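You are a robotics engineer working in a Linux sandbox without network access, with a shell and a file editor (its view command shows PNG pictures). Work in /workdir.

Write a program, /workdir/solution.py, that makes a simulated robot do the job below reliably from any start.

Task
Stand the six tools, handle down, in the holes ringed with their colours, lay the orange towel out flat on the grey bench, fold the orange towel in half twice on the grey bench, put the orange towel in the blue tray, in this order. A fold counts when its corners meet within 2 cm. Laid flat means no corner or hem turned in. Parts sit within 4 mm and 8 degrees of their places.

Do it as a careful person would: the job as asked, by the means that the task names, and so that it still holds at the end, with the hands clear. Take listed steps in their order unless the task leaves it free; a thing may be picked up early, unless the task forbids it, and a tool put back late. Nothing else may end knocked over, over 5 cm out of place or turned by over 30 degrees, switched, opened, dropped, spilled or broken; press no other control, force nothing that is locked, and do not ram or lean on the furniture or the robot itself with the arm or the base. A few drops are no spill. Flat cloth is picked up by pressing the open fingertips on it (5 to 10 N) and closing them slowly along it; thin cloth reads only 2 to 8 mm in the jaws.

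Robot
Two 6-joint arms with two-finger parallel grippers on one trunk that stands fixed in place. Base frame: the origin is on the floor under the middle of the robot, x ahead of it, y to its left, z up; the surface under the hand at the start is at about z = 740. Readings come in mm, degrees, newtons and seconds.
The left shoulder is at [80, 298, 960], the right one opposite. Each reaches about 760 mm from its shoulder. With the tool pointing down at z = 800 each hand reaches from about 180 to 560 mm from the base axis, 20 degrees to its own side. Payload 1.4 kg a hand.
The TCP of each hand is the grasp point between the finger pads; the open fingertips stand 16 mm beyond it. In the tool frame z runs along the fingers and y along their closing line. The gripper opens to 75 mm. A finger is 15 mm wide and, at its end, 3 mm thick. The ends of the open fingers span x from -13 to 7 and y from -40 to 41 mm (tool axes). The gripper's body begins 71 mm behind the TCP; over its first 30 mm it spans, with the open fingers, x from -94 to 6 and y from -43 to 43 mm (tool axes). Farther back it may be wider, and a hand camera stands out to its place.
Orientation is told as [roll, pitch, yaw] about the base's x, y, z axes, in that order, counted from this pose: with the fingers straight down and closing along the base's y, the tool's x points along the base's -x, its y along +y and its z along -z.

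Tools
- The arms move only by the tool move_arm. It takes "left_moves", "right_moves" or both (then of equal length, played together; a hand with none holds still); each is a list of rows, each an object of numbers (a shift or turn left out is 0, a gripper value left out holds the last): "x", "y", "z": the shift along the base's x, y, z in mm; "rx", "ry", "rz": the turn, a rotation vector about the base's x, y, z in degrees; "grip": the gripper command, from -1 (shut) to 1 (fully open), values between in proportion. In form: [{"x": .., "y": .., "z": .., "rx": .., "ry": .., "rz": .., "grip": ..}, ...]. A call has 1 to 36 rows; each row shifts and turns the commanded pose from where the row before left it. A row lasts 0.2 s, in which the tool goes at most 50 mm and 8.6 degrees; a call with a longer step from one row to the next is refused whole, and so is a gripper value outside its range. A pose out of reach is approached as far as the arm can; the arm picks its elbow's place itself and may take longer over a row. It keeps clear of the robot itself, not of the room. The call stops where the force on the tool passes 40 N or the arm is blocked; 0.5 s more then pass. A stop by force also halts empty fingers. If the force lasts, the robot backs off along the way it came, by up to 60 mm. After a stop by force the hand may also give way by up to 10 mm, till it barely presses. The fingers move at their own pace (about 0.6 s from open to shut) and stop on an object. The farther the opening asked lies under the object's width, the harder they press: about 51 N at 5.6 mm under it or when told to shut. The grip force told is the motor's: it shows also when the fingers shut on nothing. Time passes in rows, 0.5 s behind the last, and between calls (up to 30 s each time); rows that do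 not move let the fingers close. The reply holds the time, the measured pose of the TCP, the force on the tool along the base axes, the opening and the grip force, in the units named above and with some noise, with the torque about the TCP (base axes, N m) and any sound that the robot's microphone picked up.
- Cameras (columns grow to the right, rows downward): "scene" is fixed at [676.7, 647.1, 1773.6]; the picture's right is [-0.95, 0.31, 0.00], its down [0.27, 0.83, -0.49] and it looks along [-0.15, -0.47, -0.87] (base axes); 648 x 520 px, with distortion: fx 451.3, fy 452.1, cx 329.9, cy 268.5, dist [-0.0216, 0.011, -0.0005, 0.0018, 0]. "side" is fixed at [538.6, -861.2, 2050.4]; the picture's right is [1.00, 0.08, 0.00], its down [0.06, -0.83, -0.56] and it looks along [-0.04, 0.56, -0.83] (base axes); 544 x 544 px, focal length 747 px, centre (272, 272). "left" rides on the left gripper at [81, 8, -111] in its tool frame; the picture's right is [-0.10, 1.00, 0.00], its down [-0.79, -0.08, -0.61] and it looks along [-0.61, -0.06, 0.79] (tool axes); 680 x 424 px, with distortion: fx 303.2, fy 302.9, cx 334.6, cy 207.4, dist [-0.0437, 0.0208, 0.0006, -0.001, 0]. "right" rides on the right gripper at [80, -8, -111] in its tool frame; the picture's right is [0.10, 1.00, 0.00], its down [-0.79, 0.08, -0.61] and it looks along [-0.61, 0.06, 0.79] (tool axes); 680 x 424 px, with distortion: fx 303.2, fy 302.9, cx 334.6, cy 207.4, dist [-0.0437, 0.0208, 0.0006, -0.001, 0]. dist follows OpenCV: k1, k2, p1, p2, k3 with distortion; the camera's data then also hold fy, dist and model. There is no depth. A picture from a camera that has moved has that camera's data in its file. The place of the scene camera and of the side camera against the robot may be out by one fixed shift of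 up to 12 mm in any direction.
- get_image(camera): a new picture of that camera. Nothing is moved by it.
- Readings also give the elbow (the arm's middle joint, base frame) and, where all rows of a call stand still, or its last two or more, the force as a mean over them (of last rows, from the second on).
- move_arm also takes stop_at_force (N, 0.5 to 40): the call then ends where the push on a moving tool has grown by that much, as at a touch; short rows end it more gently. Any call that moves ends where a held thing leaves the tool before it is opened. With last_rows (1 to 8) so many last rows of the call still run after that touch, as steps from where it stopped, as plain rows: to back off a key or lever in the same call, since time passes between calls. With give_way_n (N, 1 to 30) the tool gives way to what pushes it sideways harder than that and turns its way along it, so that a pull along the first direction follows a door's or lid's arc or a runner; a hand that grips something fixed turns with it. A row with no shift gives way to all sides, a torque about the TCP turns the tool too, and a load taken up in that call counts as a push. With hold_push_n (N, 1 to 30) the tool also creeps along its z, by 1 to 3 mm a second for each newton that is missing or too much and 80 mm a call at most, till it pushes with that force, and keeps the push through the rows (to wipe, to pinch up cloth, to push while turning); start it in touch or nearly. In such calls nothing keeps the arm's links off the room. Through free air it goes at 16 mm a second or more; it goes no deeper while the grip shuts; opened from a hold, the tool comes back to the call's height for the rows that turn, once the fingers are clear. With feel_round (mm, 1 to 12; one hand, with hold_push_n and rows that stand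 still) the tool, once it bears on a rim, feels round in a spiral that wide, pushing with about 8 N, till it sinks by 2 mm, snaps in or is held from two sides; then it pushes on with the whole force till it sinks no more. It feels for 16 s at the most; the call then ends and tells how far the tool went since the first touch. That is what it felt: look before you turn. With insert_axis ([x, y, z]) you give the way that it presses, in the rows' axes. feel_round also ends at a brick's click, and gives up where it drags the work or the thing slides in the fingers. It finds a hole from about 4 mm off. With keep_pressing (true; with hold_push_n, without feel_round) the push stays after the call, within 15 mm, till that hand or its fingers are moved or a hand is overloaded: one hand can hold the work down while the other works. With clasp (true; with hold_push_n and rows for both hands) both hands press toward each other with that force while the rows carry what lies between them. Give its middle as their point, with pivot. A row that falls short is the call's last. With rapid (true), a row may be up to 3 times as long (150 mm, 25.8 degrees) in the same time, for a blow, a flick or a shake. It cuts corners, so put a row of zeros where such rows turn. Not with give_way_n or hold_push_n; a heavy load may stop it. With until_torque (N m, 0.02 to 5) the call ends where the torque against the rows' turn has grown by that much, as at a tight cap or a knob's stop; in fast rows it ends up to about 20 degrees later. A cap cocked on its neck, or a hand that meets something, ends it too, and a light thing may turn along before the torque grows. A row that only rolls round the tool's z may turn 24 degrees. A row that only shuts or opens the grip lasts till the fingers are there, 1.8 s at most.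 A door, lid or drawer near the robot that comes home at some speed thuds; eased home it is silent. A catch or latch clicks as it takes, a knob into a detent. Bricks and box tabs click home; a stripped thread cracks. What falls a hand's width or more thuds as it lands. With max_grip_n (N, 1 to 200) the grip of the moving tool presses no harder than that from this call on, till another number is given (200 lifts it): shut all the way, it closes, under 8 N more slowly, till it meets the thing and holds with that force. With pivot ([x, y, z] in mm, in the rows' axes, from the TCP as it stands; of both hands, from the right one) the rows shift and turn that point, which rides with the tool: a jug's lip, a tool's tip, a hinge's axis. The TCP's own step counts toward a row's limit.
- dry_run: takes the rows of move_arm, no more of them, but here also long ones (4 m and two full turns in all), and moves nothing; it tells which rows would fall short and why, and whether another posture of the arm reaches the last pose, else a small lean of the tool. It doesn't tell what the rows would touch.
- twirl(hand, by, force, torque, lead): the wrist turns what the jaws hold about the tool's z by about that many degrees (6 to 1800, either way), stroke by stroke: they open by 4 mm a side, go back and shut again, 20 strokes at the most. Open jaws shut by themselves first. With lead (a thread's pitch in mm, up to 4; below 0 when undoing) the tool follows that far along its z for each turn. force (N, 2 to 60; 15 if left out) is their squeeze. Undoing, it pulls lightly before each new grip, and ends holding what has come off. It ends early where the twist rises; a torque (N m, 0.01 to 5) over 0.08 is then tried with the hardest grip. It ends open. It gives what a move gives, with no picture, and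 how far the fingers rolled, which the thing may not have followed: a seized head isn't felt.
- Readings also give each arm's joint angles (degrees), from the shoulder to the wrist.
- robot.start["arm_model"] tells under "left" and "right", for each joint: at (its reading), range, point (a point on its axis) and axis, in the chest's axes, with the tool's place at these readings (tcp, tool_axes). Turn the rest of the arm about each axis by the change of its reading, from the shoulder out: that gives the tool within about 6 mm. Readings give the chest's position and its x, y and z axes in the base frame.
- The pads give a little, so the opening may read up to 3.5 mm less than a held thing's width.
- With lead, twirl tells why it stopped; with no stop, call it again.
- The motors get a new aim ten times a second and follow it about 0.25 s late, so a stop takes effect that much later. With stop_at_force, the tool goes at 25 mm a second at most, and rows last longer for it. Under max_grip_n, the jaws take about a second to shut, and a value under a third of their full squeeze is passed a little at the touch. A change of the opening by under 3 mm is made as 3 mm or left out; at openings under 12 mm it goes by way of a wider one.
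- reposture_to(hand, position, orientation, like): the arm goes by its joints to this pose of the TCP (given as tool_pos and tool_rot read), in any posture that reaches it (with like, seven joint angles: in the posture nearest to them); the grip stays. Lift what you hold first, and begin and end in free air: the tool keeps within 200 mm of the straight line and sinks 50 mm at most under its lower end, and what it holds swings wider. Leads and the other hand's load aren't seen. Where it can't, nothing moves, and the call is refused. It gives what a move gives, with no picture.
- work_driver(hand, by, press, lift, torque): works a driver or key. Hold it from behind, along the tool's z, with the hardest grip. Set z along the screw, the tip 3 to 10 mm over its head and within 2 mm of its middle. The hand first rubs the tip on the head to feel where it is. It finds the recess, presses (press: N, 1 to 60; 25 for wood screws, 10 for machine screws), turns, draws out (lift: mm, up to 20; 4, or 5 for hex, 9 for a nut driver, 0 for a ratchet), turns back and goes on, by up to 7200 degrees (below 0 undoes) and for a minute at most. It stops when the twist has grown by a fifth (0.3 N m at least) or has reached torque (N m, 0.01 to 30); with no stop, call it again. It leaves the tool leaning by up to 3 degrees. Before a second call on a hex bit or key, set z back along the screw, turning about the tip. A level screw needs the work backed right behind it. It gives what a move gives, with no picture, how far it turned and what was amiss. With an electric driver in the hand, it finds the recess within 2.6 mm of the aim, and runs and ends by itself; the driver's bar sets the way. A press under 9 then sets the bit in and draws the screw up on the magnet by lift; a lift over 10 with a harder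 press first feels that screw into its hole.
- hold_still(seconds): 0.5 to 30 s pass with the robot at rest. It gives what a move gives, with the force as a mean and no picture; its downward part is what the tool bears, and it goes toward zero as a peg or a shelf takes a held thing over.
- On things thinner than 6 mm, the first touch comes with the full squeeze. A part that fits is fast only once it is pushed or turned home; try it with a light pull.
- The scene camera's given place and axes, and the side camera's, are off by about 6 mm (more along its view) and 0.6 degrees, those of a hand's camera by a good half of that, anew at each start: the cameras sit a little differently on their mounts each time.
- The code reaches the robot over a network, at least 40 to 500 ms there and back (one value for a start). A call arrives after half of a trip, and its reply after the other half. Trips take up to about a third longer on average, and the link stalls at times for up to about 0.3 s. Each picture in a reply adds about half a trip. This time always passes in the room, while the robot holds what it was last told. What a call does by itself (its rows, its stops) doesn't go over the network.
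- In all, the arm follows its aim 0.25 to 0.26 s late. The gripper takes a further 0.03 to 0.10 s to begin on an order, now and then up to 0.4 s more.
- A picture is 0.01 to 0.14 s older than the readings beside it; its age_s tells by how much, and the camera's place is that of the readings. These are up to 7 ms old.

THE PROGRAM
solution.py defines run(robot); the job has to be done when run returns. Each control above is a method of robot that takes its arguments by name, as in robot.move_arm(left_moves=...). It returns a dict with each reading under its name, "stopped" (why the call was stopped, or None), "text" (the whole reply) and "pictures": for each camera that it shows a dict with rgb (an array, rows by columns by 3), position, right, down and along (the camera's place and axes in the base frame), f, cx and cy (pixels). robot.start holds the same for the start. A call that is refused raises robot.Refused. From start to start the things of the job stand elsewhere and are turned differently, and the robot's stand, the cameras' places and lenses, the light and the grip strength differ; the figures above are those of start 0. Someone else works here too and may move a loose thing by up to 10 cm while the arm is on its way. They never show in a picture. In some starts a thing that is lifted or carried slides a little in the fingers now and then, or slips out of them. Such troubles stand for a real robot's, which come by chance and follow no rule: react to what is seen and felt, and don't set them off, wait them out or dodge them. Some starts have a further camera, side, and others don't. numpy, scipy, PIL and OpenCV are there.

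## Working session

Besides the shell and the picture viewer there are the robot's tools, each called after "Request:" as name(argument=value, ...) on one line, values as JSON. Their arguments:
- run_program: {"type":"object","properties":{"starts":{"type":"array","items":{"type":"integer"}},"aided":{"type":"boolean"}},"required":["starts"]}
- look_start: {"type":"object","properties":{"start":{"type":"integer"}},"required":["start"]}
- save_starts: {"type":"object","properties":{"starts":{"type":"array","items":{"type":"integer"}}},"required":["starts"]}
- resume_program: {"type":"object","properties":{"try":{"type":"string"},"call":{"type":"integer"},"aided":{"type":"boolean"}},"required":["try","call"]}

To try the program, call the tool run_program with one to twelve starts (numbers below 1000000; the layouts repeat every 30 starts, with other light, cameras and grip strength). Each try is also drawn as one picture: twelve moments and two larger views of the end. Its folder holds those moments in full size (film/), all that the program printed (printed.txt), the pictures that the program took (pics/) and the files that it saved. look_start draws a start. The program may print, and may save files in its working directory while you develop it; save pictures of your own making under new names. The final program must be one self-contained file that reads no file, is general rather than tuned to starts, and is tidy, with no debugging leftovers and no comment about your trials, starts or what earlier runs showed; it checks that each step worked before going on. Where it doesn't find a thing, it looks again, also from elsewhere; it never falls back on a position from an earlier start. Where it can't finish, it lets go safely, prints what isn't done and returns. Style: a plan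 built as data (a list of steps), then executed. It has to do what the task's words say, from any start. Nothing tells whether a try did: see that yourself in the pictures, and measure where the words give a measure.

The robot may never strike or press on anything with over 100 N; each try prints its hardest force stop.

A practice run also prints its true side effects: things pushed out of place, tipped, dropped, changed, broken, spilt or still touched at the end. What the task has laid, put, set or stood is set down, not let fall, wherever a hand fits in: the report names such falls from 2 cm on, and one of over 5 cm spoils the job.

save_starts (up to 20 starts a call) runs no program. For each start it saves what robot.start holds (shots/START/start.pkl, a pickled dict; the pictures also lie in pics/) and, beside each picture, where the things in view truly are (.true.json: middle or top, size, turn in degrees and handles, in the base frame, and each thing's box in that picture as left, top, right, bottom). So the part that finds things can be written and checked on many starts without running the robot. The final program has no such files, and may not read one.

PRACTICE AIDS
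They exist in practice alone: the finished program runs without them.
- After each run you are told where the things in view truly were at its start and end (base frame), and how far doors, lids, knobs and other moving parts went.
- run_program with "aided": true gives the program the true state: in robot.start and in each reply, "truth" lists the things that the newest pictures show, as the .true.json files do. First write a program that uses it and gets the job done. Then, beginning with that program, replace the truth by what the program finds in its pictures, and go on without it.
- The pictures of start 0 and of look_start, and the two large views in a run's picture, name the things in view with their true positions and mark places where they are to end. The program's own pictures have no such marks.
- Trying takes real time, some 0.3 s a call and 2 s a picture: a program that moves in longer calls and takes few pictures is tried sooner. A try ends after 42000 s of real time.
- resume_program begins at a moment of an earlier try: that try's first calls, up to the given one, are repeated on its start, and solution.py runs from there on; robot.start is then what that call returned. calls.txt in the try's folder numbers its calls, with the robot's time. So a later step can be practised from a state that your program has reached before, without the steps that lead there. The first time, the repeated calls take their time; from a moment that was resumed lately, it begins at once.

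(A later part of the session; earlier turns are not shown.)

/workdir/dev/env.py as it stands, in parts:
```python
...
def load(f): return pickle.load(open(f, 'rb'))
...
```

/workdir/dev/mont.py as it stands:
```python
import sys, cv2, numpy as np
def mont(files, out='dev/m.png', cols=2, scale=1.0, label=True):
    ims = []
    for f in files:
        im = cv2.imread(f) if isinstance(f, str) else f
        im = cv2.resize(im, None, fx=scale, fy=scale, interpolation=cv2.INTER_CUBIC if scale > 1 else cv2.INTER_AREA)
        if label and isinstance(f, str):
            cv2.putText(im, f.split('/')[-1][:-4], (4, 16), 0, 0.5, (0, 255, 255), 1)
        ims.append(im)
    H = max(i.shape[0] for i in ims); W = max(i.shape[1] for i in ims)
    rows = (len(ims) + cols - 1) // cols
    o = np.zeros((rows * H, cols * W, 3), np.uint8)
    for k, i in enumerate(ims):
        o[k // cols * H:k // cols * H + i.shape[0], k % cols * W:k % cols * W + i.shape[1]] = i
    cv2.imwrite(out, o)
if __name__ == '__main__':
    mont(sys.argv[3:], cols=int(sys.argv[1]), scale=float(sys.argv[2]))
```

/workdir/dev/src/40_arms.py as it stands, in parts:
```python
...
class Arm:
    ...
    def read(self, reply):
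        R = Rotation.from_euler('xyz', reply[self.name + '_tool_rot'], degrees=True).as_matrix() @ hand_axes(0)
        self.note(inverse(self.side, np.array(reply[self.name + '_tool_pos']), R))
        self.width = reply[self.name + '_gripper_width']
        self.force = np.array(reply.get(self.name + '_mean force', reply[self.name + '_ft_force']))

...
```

```bash
cd /workdir; cat dev/t4.py; cat dev/env.py dev/c3.py dev/show.py dev/ed.py dev/lay.py; cat dev/src/30_board.py
```

```text
def off(scene, arms):
    scene.rig.grip(arms, [30], rest=1)
    carry(scene, {a: [(tips_of(a.pose) + [0, 0, 60], yaw_of(a.pose[1]))] for a in arms}, rest=2)
def run(robot):
    robot = Spy(robot)
    scene, = RESTORE(robot, '/workdir/runs/017_start6/cp_100.pkl'); rig = scene.rig; L, R = rig.left, rig.right
    for inside, opening, force, steps in ((14, 42, 4, 3), (22, 56, 4, 3), (28, 42, 4, 3), (30, 70, 4, 3), (22, 56, 7, 1), (18, 42, 4, 1)):
        rig.look('scene'); c = TOWEL()
        LOG('TEST', inside, opening, force, steps, c[:2].tolist())
        grips = {}
        for arm, k, n1, n2 in ((L, 0, 1, 3), (R, 1, 0, 2)):
            inward = heading(unit(c[n1] - c[k]) + unit(c[n2] - c[k]))
            cost, grips[arm] = pinch_pose(scene, arm, at_height(c[k] + inside * along(inward), BENCH), inward, None)
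        travel(scene, {a: raised(p, 40) for a, p in grips.items()}, openings={L: opening, R: opening})
        pinch(rig, grips, opening, force, steps)
        y = {a: yaw_of(p[1]) for a, p in grips.items()}; t = {a: at_height(tips_of(a.pose), BENCH + 30) for a, p in grips.items()}
        for d in range(0, 60, 5):
            ok = rig.move({a: [tips_at(t[a] + [0, a.side * d, 0], grips[a][1])] for a in grips}, speed=50, rest=3)
            if d == 0: SNAP(rig, 'up', ['left', 'right'])
            LOG('   pull', 2 * d, length(tips_of(L.pose) - tips_of(R.pose)) - length(t[L] - t[R]), L.force[1], R.force[1], L.width, R.width)
            if not ok or min(L.width, R.width) < 1 or abs(L.force[1]) > 16: break
        rig.move({a: [tips_at(t[a] - 22 * UP, grips[a][1])] for a in grips}, speed=50, rest=1)
        off(scene, [L, R])
import glob, sys
sys.path.insert(0, '/workdir/dev')
for _f in sorted(glob.glob('/workdir/dev/src/[0-8]*.py')) + ['/workdir/dev/devlib.py']:
    exec(compile(open(_f).read(), _f, 'exec'))
ALIAS()
from mont import mont
def LOG(*a): print(*[round(float(x), 2) if isinstance(x, (float, np.floating)) else x for x in a])
def SAVE(name, image): pass
def DUMP(name, thing): pass
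def load(f): return pickle.load(open(f, 'rb'))
import json
def picture_of(f):
    p = json.load(open(f[:-4] + '.json')); p['rgb'] = cv2.imread(f)[..., ::-1].copy(); return p
class Replay:
    "gives the pictures of a run in their order"
    def __init__(self, run):
        self.start = load('/workdir/shots/%s/start.pkl' % run.split('start')[1])
        self.files = [f for f in sorted(glob.glob('/workdir/runs/%s/pics/*.png' % run)) if not os.path.basename(f).startswith('000')]
    def get_image(self, camera):
        f = self.files.pop(0); assert camera in os.path.basename(f), (f, camera)
        return {'pictures': {camera: picture_of(f)}}
def survey_views(run, n=14):
    r = Replay(run); rig = Rig(r); views = []
    while len(views) < n:
        name = os.path.basename(r.files[0])[:-4].split('_')[-1]
        if name == 'right' and len(views) > 4 and views[-1].name == 'left': break
        views.append(rig.look(name))
    return rig, views
class Fake:
    "a robot that goes exactly where it is told"
    Refused = Exception
    def __init__(self, scene): self.scene = scene
def fake(scene):
    rig = scene.rig
    def play(aims, grips=None, rest=0, **k):
        for a in aims:
            a.aim = aims[a][-1]; a.q = a.aim.copy()
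            if grips and a in grips: a.width = max(grips[a][-1], 4)
        return True
    rig.play = play
    for a in rig.arms.values(): a.aims = lambda track: track
exec(open('/workdir/dev/env.py').read())
import re
src=open('/workdir/dev/'+sys.argv[1]).read()
path=re.search(r"RESTORE\(robot, '(.*?)'",src).group(1)
def RESTORE(robot,path):
    scene,things=load(path); fake(scene); scene.rig.look=lambda n:None; return (scene,*things)
Spy=lambda r:r
SNAP=CHECKPOINT=lambda *a:None
seq=[np.array(x,float) for x in eval(sys.argv[2])]
TOWEL=lambda:seq.pop(0) if len(seq)>1 else seq[0]
exec(src); t=time.time(); run(None); print(time.time()-t)
exec(open('/workdir/dev/env.py').read())
# usage: show.py cols scale pkl...   shows the views inside the dumps, hand views turned upright
def views_in(o):
    if isinstance(o, View) or type(o).__name__=='View': return [o]
    if isinstance(o,(list,tuple)): return [v for x in o for v in views_in(x)]
    return []
ims=[]
for f in sys.argv[3:]:
    for v in views_in(load(f)):
        im=v.rgb[...,::-1].copy()
        ims.append(cv2.rotate(im,cv2.ROTATE_180) if v.name in SIDES else im)
mont(ims,'/workdir/dev/m.png',int(sys.argv[1]),float(sys.argv[2]))
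def sub(f,a,b,n=1):
    f='/workdir/dev/src/'+f if '/' not in f else f
    s=open(f).read(); assert a in s,(f,a); open(f,'w').write(s.replace(a,b) if n==0 else s.replace(a,b,n))
def cut(f,a,b,new):
    "replace from the start of a up to (not including) b; b=None: to the end"
    f='/workdir/dev/src/'+f if '/' not in f else f
    s=open(f).read(); i=s.index(a); j=len(s) if b is None else s.index(b,i+1); open(f,'w').write(s[:i]+new+s[j:])
def layout(n):
    t=json.load(open(f'/workdir/shots/{n}/pics/000_scene.true.json')); t=t if isinstance(t,list) else t['things']
    b=[o for o in t if o['name']=='tool board'][0]; tr=[o for o in t if o['name']=='blue tray'][0]; be=([o for o in t if o['name']=='grey bench']+[{'top':[[o for o in t if o['name']=='orange towel'][0]['centre'][0]+20,-30,740]}])[0]
    c=lambda o: np.array(o.get('centre',o.get('top'))[:2])
    return (c(b),wrap(b['yaw']+90,180)),(c(tr),wrap(tr['yaw']+90,180)),c(be)
def rect(c,yaw,hx,hy): return (np.array([[-hx,-hy,0],[hx,-hy,0],[hx,hy,0],[-hx,hy,0]])@rz(yaw).T)[:,:2]+c


# ---------------------------------------------------------------- the tool board
# The board's frame lies on the bench under its middle, x toward the stand, y toward the handles' ends.

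BOARD_HALF, BOARD_TOP = np.array([170.0, 110.0]), 12.0
STAND_X, STAND_HALF, STAND_TOP = 136.2, np.array([27.0, 104.0]), 52.0
RING_PITCH, RING_RADIUS, HOLE_DEPTH = 34.0, 13.1, 32.0
NOTCH_X, NOTCH_Z = -149.8 + 43.0 * np.arange(6), 30.4
HANDLE_RADIUS, HANDLE_LENGTH, HANDLE_END_Y = 6.5, 110.0, 80.0
TOOL_LENGTH, HEAD_RADIUS, END_RADIUS = 155.0, 11.0, 4.0
RAIL_Y, RAIL_TOP = (-12.0, 60.0), 28.0
# Direction in Lab space in which each colour stands out from wood, stone and bench.
CONTRAST = {'red': (0, 1, 0), 'yellow': (0.2, 0, 1), 'green': (0, -1, 0), 'blue': (0, 0, -1), 'purple': (0, 0.6, -0.8),
            'black': (-0.6, 0, -0.8), 'wood': (0, 0, 1), 'stone': (1, 0, 0)}
COLOURS = ('red', 'blue', 'yellow', 'green', 'purple', 'black')


def hole_place(index):
    return np.array([STAND_X, (index - 2.5) * RING_PITCH, STAND_TOP])


def board_outline(grow=0.0):
    return np.array([[-1, -1, 0], [1, -1, 0], [1, 1, 0], [-1, 1, 0]]) * np.append(BOARD_HALF + grow, 0)


class Outline:
    """Model edges: points, tangents, the direction into the thing, and its colour contrast."""

    def __init__(self):
        self.rows = []

    def line(self, a, b, count, inward, colour):
        a, b = np.asarray(a, float), np.asarray(b, float)
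        for s in (np.arange(count) + 0.5) / count:
            self.rows.append([a + s * (b - a), unit(b - a), inward, CONTRAST[colour]])

    def ring(self, centre, colour):
        for a in np.arange(14) * 360 / 14:
            self.rows.append([centre + RING_RADIUS * along(a), along(a + 90), -along(a), CONTRAST[colour]])

    def handle(self, end, axis, eye, colour, count=10, with_end=False):
        """The two flanks of a handle, the rim at its ferrule and perhaps its end, as seen from eye."""
        toward = eye - end - (eye - end) @ axis * axis
        near = HANDLE_RADIUS / max(length(toward), 2 * HANDLE_RADIUS)
        toward = unit(toward)
        side = np.cross(axis, toward)
        for sign in (-1, 1):
            normal = near * toward + sign * np.sqrt(1 - near ** 2) * side
            flank = end + HANDLE_RADIUS * normal
            self.line(flank + 6 * axis, flank + (HANDLE_LENGTH - 5) * axis, count, -normal, colour)
        rim = end + HANDLE_LENGTH * axis
        for a in (-0.5, 0.0, 0.5):
            normal = np.cos(a) * toward + np.sin(a) * side
            self.rows.append([rim + HANDLE_RADIUS * normal, np.cross(axis, normal), -axis, CONTRAST[colour]])
            if with_end:
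                normal = normal * np.sign((eye - end) @ axis)
                self.rows.append([end + END_RADIUS * normal, np.cross(axis, normal), axis, CONTRAST[colour]])

    def arrays(self):
        return np.array(self.rows, float).reshape(-1, 4, 3).transpose(1, 0, 2)


def board_edges(eye, lying):
    """What a camera at eye sees of the board and of the handles that lie on it."""
    out = Outline()
    bx, by = BOARD_HALF
    if eye[0] > -bx:
        out.line((-bx, 10 - by, BOARD_TOP), (-bx, by - 10, BOARD_TOP), 14, (1, 0, 0), 'wood')
    for s in (-1, 1):
        if s * eye[1] < by:
            out.line((10 - bx, s * by, BOARD_TOP), (95, s * by, BOARD_TOP), 16, (0, -s, 0), 'wood')
    for colour, (end, axis) in lying.items():
        out.handle(end, axis, eye, colour)
    return out.arrays()


def stand_edges(eye, rings):
    """What a camera at eye sees of the stand and its rings."""
    out = Outline()
    sx, sy = STAND_HALF
    if eye[0] < STAND_X - sx:
        out.line((STAND_X - sx, 6 - sy, BOARD_TOP), (STAND_X - sx, sy - 6, BOARD_TOP), 10, (0, 0, 1), 'stone')
    for s in (-1, 1):
        if s * (eye[0] - STAND_X) < sx:
            out.line((STAND_X + s * sx, 6 - sy, STAND_TOP), (STAND_X + s * sx, sy - 6, STAND_TOP), 14, (-s, 0, 0), 'stone')
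        if s * eye[1] < sy:
            out.line((STAND_X + 3 - sx, s * sy, STAND_TOP), (STAND_X + sx - 3, s * sy, STAND_TOP), 6, (0, -s, 0), 'stone')
    for colour, index in rings.items():
        out.ring(hole_place(index) + 0.2 * UP, colour)
    return out.arrays()


def match_edges(view, pose, edges, reach, by_colour):
    """Picture places and normals of the model edges that were found, and which those are."""
    points, tangents, inward, contrast = edges
    signs = None
    if by_colour:
        uv = view.project(points, pose)
        tangent, inside = view.project(points + tangents, pose) - uv, view.project(points + inward, pose) - uv
        signs = contrast * np.sign(tangent[:, 1] * inside[:, 0] - tangent[:, 0] * inside[:, 1])[:, None]
    uv, normal, found = view.edges(points, tangents, reach, pose, signs)
    return uv[found], normal[found], found


def fit_camera(view, guess, spread, model, reaches):
    """Camera pose in the frame of the model's edges, its information matrix, and the count and share of edges that agree."""
    x = np.zeros(6)
    for reach in reaches:
        pose = nudged(guess, x)
        edges = model(pose[0])
        uv, normal, found = match_edges(view, pose, edges, reach, reach > 3)
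        points = edges[0][found]
        noise = max(reach / 5, 0.4)

        def misfit(y):
            across = ((view.project(points, nudged(guess, y)) - uv) * normal).sum(1) / noise
            return np.concatenate([np.sign(across) * np.sqrt(np.log1p(across ** 2)), y / spread])

        solved = least_squares(misfit, x, method='lm', max_nfev=150)
        x = solved.x
    agree = int((abs(solved.fun[:-6]) < 1.15).sum())
    return nudged(guess, x), solved.jac.T @ solved.jac, agree, agree / max(view.sees(edges[0], nudged(guess, x)).sum(), 1)


def standing_out(plan, views, colours, z, blur):
    """A plan of where these colours show at the height z in narrow patches, by the mean of the views."""
    laid = sum(plan.lay(view, sum(colour_mask(view, c) for c in colours).astype(np.float32), BENCH + z) for view in views)
    laid = laid / np.maximum(sum(plan.lay(view, view.free, BENCH + z) for view in views), min(len(views), 2))
    return cv2.GaussianBlur(laid, (0, 0), blur) - cv2.GaussianBlur(laid, (0, 0), 5)


def best_match(plan, layers, marks, yaws):
    """The score, place and heading at which the layers are highest under their marks."""
    best = (-np.inf, None, None)
    for yaw in yaws:
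        score = 0
        for layer, points in zip(layers, marks):
            kernel = np.zeros((97, 97), np.float32)
            np.add.at(kernel, tuple(np.round((np.array(points) @ rz(yaw).T)[:, :2] / plan.cell + 48).astype(int).T), 1)
            score = score + cv2.filter2D(layer, -1, kernel, borderType=cv2.BORDER_CONSTANT)
        k = np.unravel_index(score.argmax(), score.shape)
        best = max(best, (score[k], plan.xy[k], yaw), key=lambda b: b[0])
    return best


def search_board(view):
    """Rough place and heading of the board, and a score from 0 to 1, by the row of handles and the row of rings."""
    plan = Plan((100, -250), (900, 700), 4.0)
    layers = [standing_out(plan, [view], COLOURS[:-1], z, blur) for z, blur in ((NOTCH_Z, 1.3), (STAND_TOP, 1.5))]
    marks = [[(x, y, 0) for x in NOTCH_X[:-1] for y in np.linspace(-24, 72, 7)], [hole_place(k) for k in range(6) for _ in range(4)]]
    score, xy, yaw = best_match(plan, layers, marks, range(-60, 61, 3))
    return xy, yaw, score / 22


def search_stand(view, rings):
    """Rough place and heading of the stand's frame, by its rings in their order."""
    plan = Plan((100, -250), (900, 700), 4.0)
    layers = [standing_out(plan, [view], [colour], STAND_TOP, 1.0) for colour in COLOURS[:-1]]
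    marks = [[hole_place(rings[colour]) + 10 * along(a) for a in range(0, 360, 45)] for colour in COLOURS[:-1]]
    return best_match(plan, layers, marks, range(-75, 76, 3))[1:]


def align_colours(view, pose, marks, reach=70):
    """The camera's pose, turned so that the points marked for each colour fall on that colour."""
    layers = {}
    for colour in marks:
        mask = colour_mask(view, colour).astype(np.float32)
        layers[colour] = cv2.GaussianBlur(mask, (0, 0), 2.0) - cv2.GaussianBlur(mask, (0, 0), 9.0)
    shifts = np.stack(np.meshgrid(*[np.arange(-reach, reach + 1, 2.0)] * 2), -1).reshape(-1, 1, 2)
    best = (-np.inf, None, None)
    for roll in (0, -2, 2, -4, 4, -6, 6):
        rolled = pose[0], pose[1] @ rz(roll)
        score = sum(np.sqrt(np.maximum(sample(layers[c], view.project(points, rolled) + shifts).mean(1), 0)) for c, points in marks.items())
        best = max(best, (score.max(), rolled, shifts[score.argmax()]), key=lambda b: b[0])
    points = np.vstack(list(marks.values()))
    rays = view.rays(view.project(points, best[1]) + best[2]) @ view.pose[1]
    return pose[0], Rotation.align_vectors(unit(points - pose[0]), rays)[0].as_matrix()


def read_colours(view, xy, yaw):
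    """For each colour but black, how much of it shows in each notch and on each ring."""
    notches = [[(x + dx, y, NOTCH_Z) for dx in (-4, 0, 4) for y in np.linspace(-20, 70, 8)] for x in NOTCH_X]
    rings = [[hole_place(k) + r * along(a) for r in (8, 11) for a in range(0, 360, 30)] for k in range(6)]
    spots = view.project(np.array(notches + rings) @ rz(yaw).T + at_height(xy, BENCH))
    return np.array([sample(colour_mask(view, c).astype(np.float32), spots).mean(1) for c in COLOURS[:-1]])


def assign_colours(amounts):
    """The place of each colour among six; black is where no other is."""
    return dict(zip(COLOURS, linear_sum_assignment(np.vstack([amounts, np.zeros(6)]), maximize=True)[1].tolist()))


def find_fingertips(views):
    """The tips of the two open fingers: what stays dark through several pictures of one hand."""
    grey = np.percentile([v.rgb[140:235].max(2).astype(np.float32) for v in views], 80, axis=0)
    tips = []
    for u0, u1 in ((215, 305), (365, 465)):
        crop = cv2.resize(grey[:, u0:u1], None, fx=4, fy=4, interpolation=cv2.INTER_CUBIC)
        dark = crop < (np.percentile(crop[-40:], 15) + np.percentile(crop[:120], 15)) / 2
        labels = cv2.connectedComponents(cv2.morphologyEx(dark.astype(np.uint8), cv2.MORPH_OPEN, np.ones((5, 5))))[1]
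        v, u = np.nonzero(labels == np.bincount(labels[-8:].ravel(), minlength=2)[1:].argmax() + 1)
        if not len(v):
            return None
        tips.append([u0 + (u[v < v.min() + 16].mean() + 0.5) / 4, 140 + v.min() / 4])
    return np.array(tips)
```

```bash
cd /workdir; python3 - <<'E'
exec(open('/workdir/dev/env.py').read())
ims=[cv2.imread(f'/workdir/shots/{n}/pics/000_scene.png')[60:460,100:600] for n in range(20)]
mont(ims,'/workdir/dev/m.png',5,0.8)
t=json.load(open('/workdir/shots/6/pics/000_scene.true.json'))
for o in t['things']:
    if 'towel' in o['name'] or 'tray' in o['name'] or 'bench' in o['name']: print(o)
for n in range(20):
    t=json.load(open(f'/workdir/shots/{n}/pics/000_scene.true.json'))['things']
    o=[o for o in t if o['name']=='orange towel'][0]
    print(n, o['centre'], np.array(o['own_corners']).astype(int).tolist(), o['lies_open'], o['top_z'], os.path.exists(f'/workdir/shots/{n}/pics/000_side.png'))
E
```

```text
{'name': 'orange towel', 'centre': [459.0, 23.0, 762.0], 'corners': [[465.0, 159.0, 758.0], [365.0, 32.0, 758.0], [422.0, -79.0, 755.0], [578.0, -75.0, 747.0]], 'top_z': 806.0, 'own_corners': [[385.0, 69.0, 743.0], [453.0, -39.0, 745.0], [578.0, -75.0, 747.0], [444.0, 84.0, 764.0]], 'lies_open': 0.3, 'box': [315, 232, 419, 340]}
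{'name': 'grey bench', 'top': [480.0, 15.0, 740.0], 'size': [970.0, 650.0], 'yaw': -90.0}
{'name': 'blue tray', 'top': [511.0, -317.0, 744.0], 'size': [228.0, 288.0], 'yaw': -91.0}
0 [507.0, 21.0, 763.0] [[436, 70, 743], [503, -39, 745], [629, -75, 748], [480, 72, 772]] 0.28 806.0 True
1 [509.0, -27.0, 762.0] [[435, 19, 743], [503, -89, 745], [628, -125, 747], [494, 34, 764]] 0.3 806.0 True
2 [509.0, -77.0, 762.0] [[435, -31, 743], [503, -139, 745], [628, -175, 747], [494, -16, 764]] 0.3 806.0 True
3 [459.0, -77.0, 762.0] [[385, -31, 743], [453, -139, 745], [578, -175, 747], [444, -16, 764]] 0.3 806.0 True
4 [509.0, 23.0, 762.0] [[435, 69, 743], [503, -39, 745], [628, -75, 747], [494, 84, 764]] 0.3 806.0 True
5 [457.0, 22.0, 763.0] [[386, 70, 743], [453, -39, 745], [579, -75, 747], [462, 134, 806]] 0.28 806.0 True
6 [459.0, 23.0, 762.0] [[385, 69, 743], [453, -39, 745], [578, -75, 747], [444, 84, 764]] 0.3 806.0 True
7 [459.0, -27.0, 762.0] [[385, 19, 743], [453, -89, 745], [578, -125, 747], [444, 34, 764]] 0.3 806.0 True
8 [508.0, -28.0, 762.0] [[435, 20, 743], [503, -89, 745], [628, -124, 747], [490, 29, 764]] 0.29 806.0 True
9 [509.0, -27.0, 762.0] [[435, 19, 743], [503, -89, 745], [628, -125, 747], [494, 34, 764]] 0.3 806.0 True
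10 [459.0, 23.0, 762.0] [[385, 69, 743], [453, -39, 745], [578, -75, 747], [444, 84, 764]] 0.3 806.0 True
11 [506.0, 22.0, 763.0] [[436, 70, 743], [503, -39, 745], [629, -74, 747], [479, 71, 773]] 0.28 806.0 True
12 [457.0, 21.0, 763.0] [[386, 70, 743], [453, -39, 745], [578, -74, 747], [430, 72, 772]] 0.28 806.0 True
13 [459.0, 23.0, 762.0] [[385, 69, 743], [453, -39, 745], [578, -75, 747], [444, 84, 764]] 0.3 806.0 True
14 [409.0, -77.0, 762.0] [[335, -31, 743], [403, -139, 745], [528, -175, 747], [394, -16, 764]] 0.3 806.0 True
15 [509.0, -27.0, 762.0] [[435, 19, 743], [503, -89, 745], [628, -125, 747], [494, 34, 764]] 0.3 806.0 True
16 [558.0, 22.0, 762.0] [[485, 70, 743], [553, -39, 745], [678, -74, 747], [540, 80, 763]] 0.29 806.0 True
17 [459.0, -77.0, 762.0] [[385, -31, 743], [453, -139, 745], [578, -175, 747], [444, -16, 764]] 0.3 806.0 True
18 [509.0, -27.0, 762.0] [[435, 19, 743], [503, -89, 745], [628, -125, 747], [494, 34, 764]] 0.3 806.0 True
19 [509.0, -27.0, 762.0] [[435, 19, 743], [503, -89, 745], [628, -125, 747], [494, 34, 764]] 0.3 806.0 True
```

View /workdir/dev/m.png

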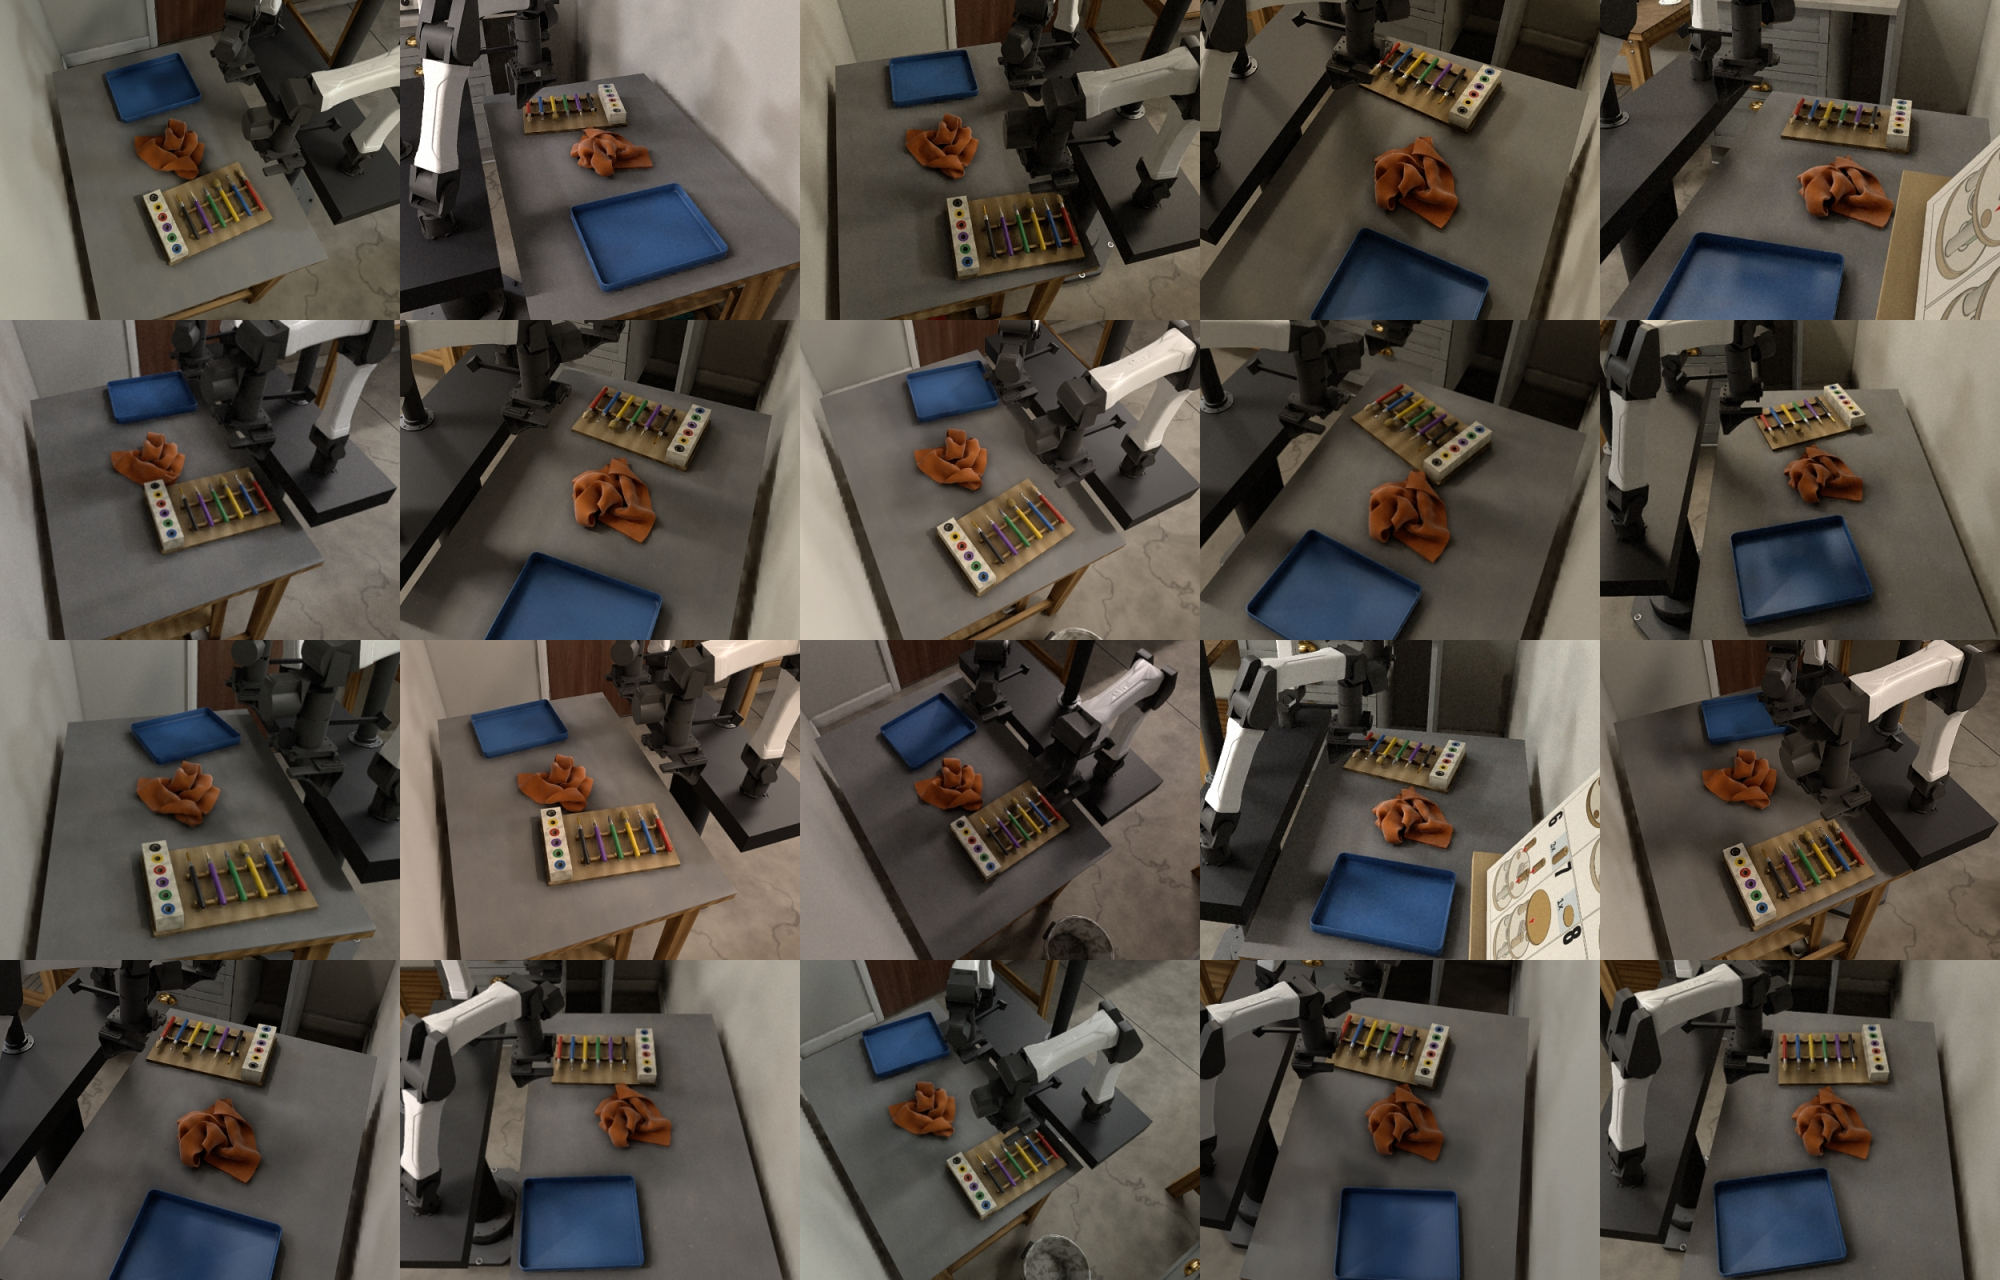

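```bash
cd /workdir; ls runs/017_start6 runs/016_start6; cut -c1-260 runs/017_start6/log.txt | head -30; cut -c1-200 runs/021_start6/log.txt | head -42; cat dev/t5.py | head -40
```

```text
runs/016_start6:
calls.txt
cp_102.pkl
cp_79.pkl
cp_91.pkl
d001_tips.pkl
d002_let.pkl
d003_hover.pkl
d004_shut.pkl
d005_edge.pkl
d006_down.pkl
d007_off.pkl
d008_flat.pkl
film
film.png
log.txt
pics
printed.txt
solution.py

runs/017_start6:
calls.txt
cp_100.pkl
cp_121.pkl
d001_far.pkl
d002_flat.pkl
d003_hover.pkl
d004_shut.pkl
d005_down.pkl
d006_off.pkl
d007_half.pkl
film
film.png
log.txt
pics
printed.txt
solution.py
 159.2 #91    carry {'l': [(70, 72, 29, 171)], 'r': [(70, 72, 15, 164)]}
 161.5 #93 SNAP 1 far [[687, 128, 1161], [672, -145, 1172], [639, -149, 780], [682, 134, 782]] 0.1 1189.0 {}
 161.5 #93    carry {'l': [(70, 56, 25, 174), (70, 40, 11, 167), (66, 24, 14, 174), (62, 8, 10, 175), (58, 0, 19, 157), (54, 0, 38, 113), (50, 0, 37, 45), (45, 0, 30, 12)], 'r': [(71, 64, 33, 178), (70, 48, 21, 174), (75, 32, 26, 180), (80, 16, 21, 180), (85, 
 172.0 #96    carry {'l': [(45, 0, 33, 48)], 'r': [(99, 0, 37, 37)]}
 173.6 #97    travel 70 9.71 27.71
 179.5 #100 SNAP 2 flat [[206, 138, 743], [220, -150, 752], [632, -137, 743], [605, 157, 750]] 0.99 752.0 {}
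 179.5 #100 checkpoint flat
 179.5 #100 -131.02 48.8 -1.02
 179.5 #100 138.53 11.2 48.53
 179.5 #100    travel 70 12.37 30.37
 184.6 #103 SNAP 3 hover [[206, 138, 743], [220, -150, 752], [632, -137, 743], [605, 157, 750]] 0.99 752.0 {}
 189.8 #107   press [-2.  -2.1 -0.4] [-0.5  0.2  7.8] [-4.9 -0.5 -5.2] [-5.6 -1.7  5.1]
 196.4 #108   REPLY {'stopped': 'stopped in row 2 (left hand): the held thing left the tool; the commanded pose is now the measured one'}
 196.4 #108   shut [ 0.4 -7.9  1.5] [-1.5 -0.1  8.7] 12.2 [-9.4  5.9 -3.6] [-3.1 -0.2  5.5] 12.8
 196.4 #110 SNAP 4 shut [[206, 138, 743], [224, -154, 751], [620, -122, 742], [603, 136, 763]] 0.97 763.0 {}
 196.4 #110    carry {'l': [(-1, 16, 19, 39), (-21, 8, 24, 93), (-41, 0, 20, 134), (-51, 0, 31, 125), (-61, 0, 39, 105), (-71, 0, 40, 21), (-71, 0, 37, 10)], 'r': [(49, 24, 28, 51), (69, 8, 21, 72), (89, 0, 21, 106), (99, 0, 32, 85), (109, 0, 40, 70), (119, 16
 203.3 #111   REPLY {'left hand out of reach, approached as far as the arm can': 'row 29 (row 29: the arm would meet the other arm; short by 9.0 mm and 1.0 degrees)'}
 203.3 #114 SNAP 5 down [[206, 138, 743], [224, -154, 751], [633, -134, 743], [609, 156, 751]] 0.99 751.0 {}
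 204.9 #115    carry {'l': [(-68, 0, 36, 77)], 'r': [(117, 0, 38, 59)]}
 206.1 #116   REPLY {'stopped': 'stopped in row 3 (left hand): the arm was blocked (arm near the other arm); the commanded pose is now the measured one', 'left hand out of reach, approached as far as the arm can': 'row 3 (row 3: the arm would meet the other ar
 206.1 #118 SNAP 6 off [[206, 138, 743], [224, -154, 751], [633, -134, 743], [609, 156, 751]] 0.99 751.0 {}
 206.1 #118    travel 70 0.86 18.86
 207.2 #119   REPLY {'left hand out of reach, approached as far as the arm can': 'row 1 (row 1: the arm would meet the other arm; short by 4.0 mm and 1.0 degrees)', 'right hand out of reach, approached as far as the arm can': 'row 1 (row 1: the arm would meet 
 207.2 #121 SNAP 7 half [[206, 138, 743], [224, -154, 751], [633, -134, 743], [609, 156, 751]] 0.99 751.0 {}
 207.2 #121 checkpoint half
 179.6 #101 TEST 14 42 4 3 [[206.0, 138.0, 743.0], [220.0, -150.0, 752.0]]
 179.6 #101    travel 70 0.0 16.98
 190.1 #107   press [ 0.1 -1.   2.3] [-3.8  3.1 13.3] [-0.3 -0.9  0.4] [-2.9 -1.9  6.8]
 197.3 #108   shut [12.  -9.5  2.5] [-1.5  0.4 10.1] 0.0 [6.9 4.1 0.8] [-2.3 -0.9  5.5] 3.6
 199.0 #111 SNAP 1 up [[204, 136, 743], [239, -137, 784], [630, -138, 743], [606, 157, 750]] 1.0 784.0 {}
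 199.0 #111    pull 0 1.98 0.6 -0.57 0.0 2.3
 201.7 #113    carry {'l': [(48, 0, 33, 34)], 'r': [(-43, 0, 33, 44)]}
 203.4 #115 TEST 22 56 4 3 [[203.0, 136.0, 743.0], [224.0, -150.0, 758.0]]
 203.4 #115    travel 70 0.0 14.36
 211.8 #121   press [-2.2  1.4  2.2] [-0.8  1.  13.8] [ 0.  -0.5  0.7] [-2.5 -1.4  3.3]
 219.5 #122   shut [ 11.  -10.6   1.5] [ 0.  -0.8  9.8] 5.0 [11.   6.6  1.3] [-1.2  0.4  2.8] 4.2
 221.3 #125 SNAP 2 up [[234, 108, 771], [255, -128, 793], [625, -137, 743], [603, 156, 750]] 0.95 793.0 {}
 221.3 #125    pull 0 -3.44 0.01 -0.14 4.6 4.0
 222.8 #126    pull 10 2.74 -3.48 2.91 4.8 4.0
 224.3 #127    pull 20 8.36 -4.34 4.73 4.8 4.0
 225.9 #128    pull 30 13.45 -5.28 4.91 5.0 4.0
 227.6 #129    pull 40 22.73 -5.21 4.15 5.0 4.0
 229.1 #130    pull 50 25.61 -5.87 6.02 5.2 4.0
 230.7 #131    pull 60 28.49 -7.28 6.42 5.2 4.2
 232.4 #132    pull 70 30.38 -7.75 8.18 5.5 4.2
 234.2 #133    pull 80 32.88 -9.04 9.17 5.5 4.2
 236.1 #134    pull 90 32.0 -10.41 10.29 3.4 4.2
 238.1 #135    pull 100 33.89 -10.56 11.39 3.6 4.2
 240.3 #136    pull 110 36.02 -12.63 12.39 3.6 4.2
 243.4 #138    carry {'l': [(49, 0, 32, 46)], 'r': [(-42, 0, 39, 62)]}
 245.0 #140 TEST 28 42 4 3 [[191.0, 125.0, 743.0], [219.0, -158.0, 754.0]]
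 245.0 #140    travel 70 0.0 11.73
 253.3 #146   press [-0.7 -2.7  2.6] [-2.6  3.2 11.5] [-2.5 -2.  -0. ] [-0.1 -0.4  7.1]
 260.3 #147   shut [  7.9 -10.5   3.1] [-1.7  1.4  8.6] 1.9 [ 2.2  1.2 -0.6] [-0.2  0.   7.9] 4.4
 262.3 #150 SNAP 3 up [[217, 114, 769], [240, -136, 769], [619, -135, 743], [591, 158, 750]] 0.97 788.0 {}
 262.3 #150    pull 0 -1.72 0.47 0.94 1.9 4.4
 263.8 #151    pull 10 4.96 -3.86 3.79 1.9 4.4
 265.2 #152    pull 20 7.31 -3.82 4.49 1.9 4.4
 266.7 #153    pull 30 10.23 -5.85 5.32 1.9 4.4
 268.3 #154    pull 40 11.65 -6.42 6.76 1.9 4.4
 270.0 #155    pull 50 13.65 -8.29 7.03 1.9 4.4
 271.8 #156    pull 60 15.32 -9.02 8.7 1.9 4.4
 273.7 #157    pull 70 17.23 -9.71 9.15 1.9 4.4
 275.7 #158    pull 80 18.47 -10.74 10.89 1.9 4.2
 277.6 #159    pull 90 20.19 -11.8 11.55 1.9 4.2
 279.8 #160    pull 100 22.13 -12.36 12.97 1.9 4.2
 282.2 #161    pull 110 23.34 -14.08 14.16 1.9 4.2

def run(robot):
    robot = Spy(robot)
    rig = Rig(robot); L, R = rig.left, rig.right
    rig.move({arm: [rest_pose(arm)] for arm in rig.arms.values()}, straight=False, openings={L: 40, R: 40}, rest=3)
    rng = np.random.default_rng(1); out = []
    def dist(a, b):
        (c, r), (d, s) = body_of(1, a, 40), body_of(-1, b, 40)
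        return (cdist(c, d) - r[:, None] - s).min()
    while len(out) < 400:
        mid = np.array([rng.uniform(330, 480), rng.uniform(-130, 130), 800]); d = along(rng.uniform(0, 180)) * rng.uniform(60, 140)
        poses = {arm: (mid + arm.side * d + [0, 0, rng.uniform(0, 40)], turn(rng.normal(0, 10, 3)) @ hand_axes(arm.side * rng.uniform(-130, 60), rng.uniform(-10, 30))) for arm in (L, R)}
        if min(slack(inverse(a.side, *p)) for a, p in poses.items()) < 5 or not -25 < dist(poses[L], poses[R]) < 50: continue
        if min((box_gap(body_of(a.side, p, 40)[0], *PLATFORM) - body_of(a.side, p, 40)[1]).min() for a, p in poses.items()) < 10: continue
        rows = {}
        for arm, goal in poses.items():
            now = forward(arm.side, arm.aim)
            m1 = np.array([400, 250 * arm.side, 950]), hand_axes(-20 * arm.side, 25); m2 = arm_base(arm.side) + rz(25 * arm.side) @ (goal[0] - arm_base(arm.side)) + [0, 0, 30], rz(25 * arm.side) @ goal[1]
            rows[arm.name + '_moves'] = [dict(zip(('x', 'y', 'z', 'rx', 'ry', 'rz'), np.append(b[0] - a[0], turn_of(b[1] @ a[1].T)).tolist())) for a, b in ((now, m1), (m1, m2), (m2, goal))]
        out.append((poses[L], poses[R], robot._r.dry_run(**rows)['text'][:600]))
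    pickle.dump(out, open('probe.pkl', 'wb'))
```

```bash
cd /workdir; sed -n '/^def off\|^def run/,$p' runs/017_start6/solution.py | cut -c1-240; sed -n '/^def run/,$p' runs/016_start6/solution.py | cut -c1-240;  sed -n '/^def run/,$p' runs/012_start6/solution.py | cut -c1-240; sed -n '/^def run/,$p' runs/011_start6/solution.py | cut -c1-240
```

```text
def run(robot):
    robot = Spy(robot)
    scene, = RESTORE(robot, '/workdir/runs/016_start6/cp_91.pkl'); rig = scene.rig; L, R = rig.left, rig.right
    carry(scene, {L: [(P(690, 138, 1165), 70)], R: [(P(690, -138, 1165), 70)]}, rest=4)
    SNAP(rig, 'far', ['scene'])
    carry(scene, {L: [(P(590, 138, 1105), 70), (P(270, 138, 775), 50), (P(238, 138, 750), 45)], R: [(P(590, -138, 1105), 70), (P(270, -138, 775), 95), (P(238, -138, 750), 100)]}, speed=110, rest=2)
    rig.grip([L, R], [35], rest=2)
    carry(scene, {a: [(tips_of(a.pose) + [0, 10 * a.side, 70], yaw_of(a.pose[1]))] for a in (L, R)}, rest=2)
    travel(scene, {a: rest_pose(a) for a in (L, R)})
    SNAP(rig, 'flat')
    CHECKPOINT('flat', scene)
    c = TOWEL()
    grips = {}
    for arm, k, n1, n2 in ((L, 3, 0, 2), (R, 2, 1, 3)):
        inward = heading(unit(c[n1] - c[k]) + unit(c[n2] - c[k]))
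        cost, grips[arm] = pinch_pose(scene, arm, at_height(c[k] + 14 * along(inward), BENCH), inward, None)
        LOG(inward, cost, yaw_of(grips[arm][1]))
    travel(scene, {a: raised(p, 60) for a, p in grips.items()})
    SNAP(rig, 'hover', ['left', 'right'])
    pinch(rig, grips, steps=2)
    SNAP(rig, 'shut', ['left', 'right'])
    ways = {}
    for arm, k, n in ((L, 3, 0), (R, 2, 1)):
        a = tips_of(grips[arm]); u = unit((c[k] - c[n]) * [1, 1, 0]); b = at_height(a - u * (length(c[k] - c[n]) - 2 * 12), BENCH + 12)
        y = yaw_of(grips[arm][1])
        ways[arm] = [(a + s * (b - a) + h * UP, y - arm.side * t) for s, h, t in ((0.04, 35, 0), (0.25, 100, 20), (0.5, 130, 40), (0.8, 85, 60), (0.97, 25, 70), (1, 0, 70))]
    carry(scene, ways, speed=100, rest=2)
    SNAP(rig, 'down', ['scene', 'left', 'right'])
    rig.grip([L, R], [35], rest=2)
    carry(scene, {a: [(tips_of(a.pose) + [0, 10 * a.side, 70], yaw_of(a.pose[1]))] for a in (L, R)}, rest=2)
    SNAP(rig, 'off', ['left', 'right'])
    travel(scene, {a: rest_pose(a) for a in (L, R)})
    SNAP(rig, 'half')
    CHECKPOINT('half', scene)
def run(robot):
    robot = Spy(robot)
    scene, = RESTORE(robot, '/workdir/runs/012_start6/cp_70.pkl'); rig = scene.rig; L, R = rig.left, rig.right
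    rig.look('scene'); TRUE_TRAY(scene)
    carry(scene, {L: [(P(310, 220, 1010), 0)], R: [(P(310, -220, 1010), 0)]}, rest=3)
    carry(scene, {L: [(P(325, 215, 960), 0), (P(480, 180, 860), 0)], R: [(P(325, -215, 960), 0), (P(480, -180, 860), 0)]}, speed=90)
    SNAP(rig, 'tips', ['scene'])
    carry(scene, {R: [(P(500, -130, 760), 0)]}, speed=90)
    rig.grip([R], [35], rest=1)
    carry(scene, {R: [(P(500, -160, 860), 0)]}, rest=2)
    SNAP(rig, 'let', ['scene', 'right'])
    CHECKPOINT('let', scene)
    c = TOWEL(); b = c[1]
    inward = heading(unit(c[0] - b) * [1, 1, 0] + unit(c[2] - b) * [1, 1, 0])
    cost, pose = pinch_pose(scene, R, at_height(b + 14 * along(inward), BENCH), inward - 20, L.pose, (45, P(235, -135, 740)))
    LOG('inward', inward, cost, yaw_of(pose[1]))
    travel(scene, {R: raised(pose, 60)})
    SNAP(rig, 'hover', ['right'])
    pinch(rig, {R: pose}, steps=3)
    SNAP(rig, 'shut', ['right'])
    y = yaw_of(pose[1])
    carry(scene, {L: [(P(470, 180, 900), 0), (P(450, 135, 1050), 45), (P(620, 138, 1150), 70)], R: [(tips_of(raised(pose, 70)), y), (P(420, -125, 1050), y + 20), (P(620, -138, 1150), y + 10)]}, rest=5)
    LOG(L.pose[0], R.pose[0], L.force, R.force, L.width, R.width)
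    SNAP(rig, 'edge', ['scene', 'side', 'right', 'left'])
    CHECKPOINT('edge', scene)
    carry(scene, {L: [(P(640, 138, 1110), 70), (P(270, 138, 770), 50), (P(235, 138, 748), 45)], R: [(P(640, -138, 1110), y + 10), (P(270, -138, 770), y + 35), (P(235, -138, 748), y + 45)]}, speed=110, rest=2)
    SNAP(rig, 'down', ['scene', 'right', 'left'])
    rig.grip([L, R], [35], rest=2)
    carry(scene, {a: [(tips_of(a.pose) + [0, 10 * a.side, 70], yaw_of(a.pose[1]))] for a in (L, R)}, rest=2)
    SNAP(rig, 'off', ['right', 'left'])
    travel(scene, {a: rest_pose(a) for a in (L, R)})
    SNAP(rig, 'flat')
    CHECKPOINT('flat', scene)
def run(robot):
    robot = Spy(robot)
    scene, = RESTORE(robot, '/workdir/runs/011_start6/cp_46.pkl'); rig = scene.rig; L, R = rig.left, rig.right
    # probe the robot's own stand
    for x, lean in ((260, 0), (230, 0), (200, 0), (170, 0)):
        goal = forward(1, L.joints_for(tips_at(np.array([x, 150., 740]), hand_axes(0, lean)))); now = forward(1, L.aim)
        mid = goal[0] + [60, 0, 200], goal[1]
        rows = [dict(zip(('x', 'y', 'z', 'rx', 'ry', 'rz'), np.append(b[0] - a[0], turn_of(b[1] @ a[1].T)).tolist())) for a, b in ((now, mid), (mid, goal))]
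        LOG(x, robot.dry_run(left_moves=rows)['text'][:300])
    go(rig, {L: rest_pose(L), R: (np.array([470., 20, 1250]), hand_axes(35, 80))}, rest=5)
    SNAP(rig, 'hang', ['scene'])
    go(rig, {R: (np.array([440., -110, 1090]), hand_axes(25, 60))}, speed=110, rest=2)
    go(rig, {R: (np.array([420., -200, 1020]), hand_axes(15, 50))}, speed=110, rest=4)
    SNAP(rig, 'trail')
    c = TOWEL()[0]; inward = heading(R.pose[0] - c)
    LOG('inward', inward)
    pose = tips_at(at_height(c + 14 * along(inward), BENCH), hand_axes(wrap(inward + 90 + 30, 180) - 30, 15))
    go(rig, {L: raised(pose, 80)}, straight=False, rest=3)
    SNAP(rig, 'hover', ['left'])
    pinch(rig, {L: pose}, 45)
    SNAP(rig, 'shut', ['left'])
    go(rig, {L: raised(pose, 80)}, rest=0)
    go(rig, two(rig, [450, 150, 1080], [450, -230, 1080], hand_axes(-25, 45), hand_axes(25, 45)))
    go(rig, two(rig, [450, 200, 1080], [450, -245, 1080], hand_axes(-25, 45), hand_axes(25, 45)), rest=5)
    LOG(L.pose[0], R.pose[0], L.force, R.force, L.width, R.width)
    SNAP(rig, 'diagonal')
    CHECKPOINT('diagonal', scene)
def run(robot):
    robot = Spy(robot)
    scene = Scene(robot); rig = scene.rig; L, R = rig.left, rig.right
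    survey(scene)
    withdraw(rig)
    SNAP(rig, 'start')
    CHECKPOINT('surveyed', scene)
    c = TOWEL()[2]
    pose = tips_at(at_height(c + 26 * along(130), BENCH), hand_axes(40, 25))
    LOG(R.slack(pose))
    rig.move({R: [raised(pose, 100)]}, straight=False, rest=3)
    SNAP(rig, 'hover', ['right'])
    pinch(rig, {R: pose}, 45)
    SNAP(rig, 'shut', ['right'])
    rig.move({R: [raised(pose, 60)]}, speed=80, rest=3)
    LOG(R.width)
    SNAP(rig, 'lifted', ['right'])
    rig.move({R: [(np.array([480., 0, 1000]), hand_axes(35, 35)), (np.array([450., 0, 1240]), hand_axes(35, 60))]}, rest=8)
    LOG(R.width, R.pose[0], R.force)
    A = hand_axes(-50, 62)
    look = np.array([450., 0, 1030]) - 440 * A @ unit([-0.55, 0, 0.83]) - A @ L.mount()[0], A
    LOG(L.slack(look))
    rig.move({L: [look]}, straight=False, rest=4)
    SNAP(rig, 'hang', ['left', 'scene', 'side'])
    CHECKPOINT('hang', scene)
```

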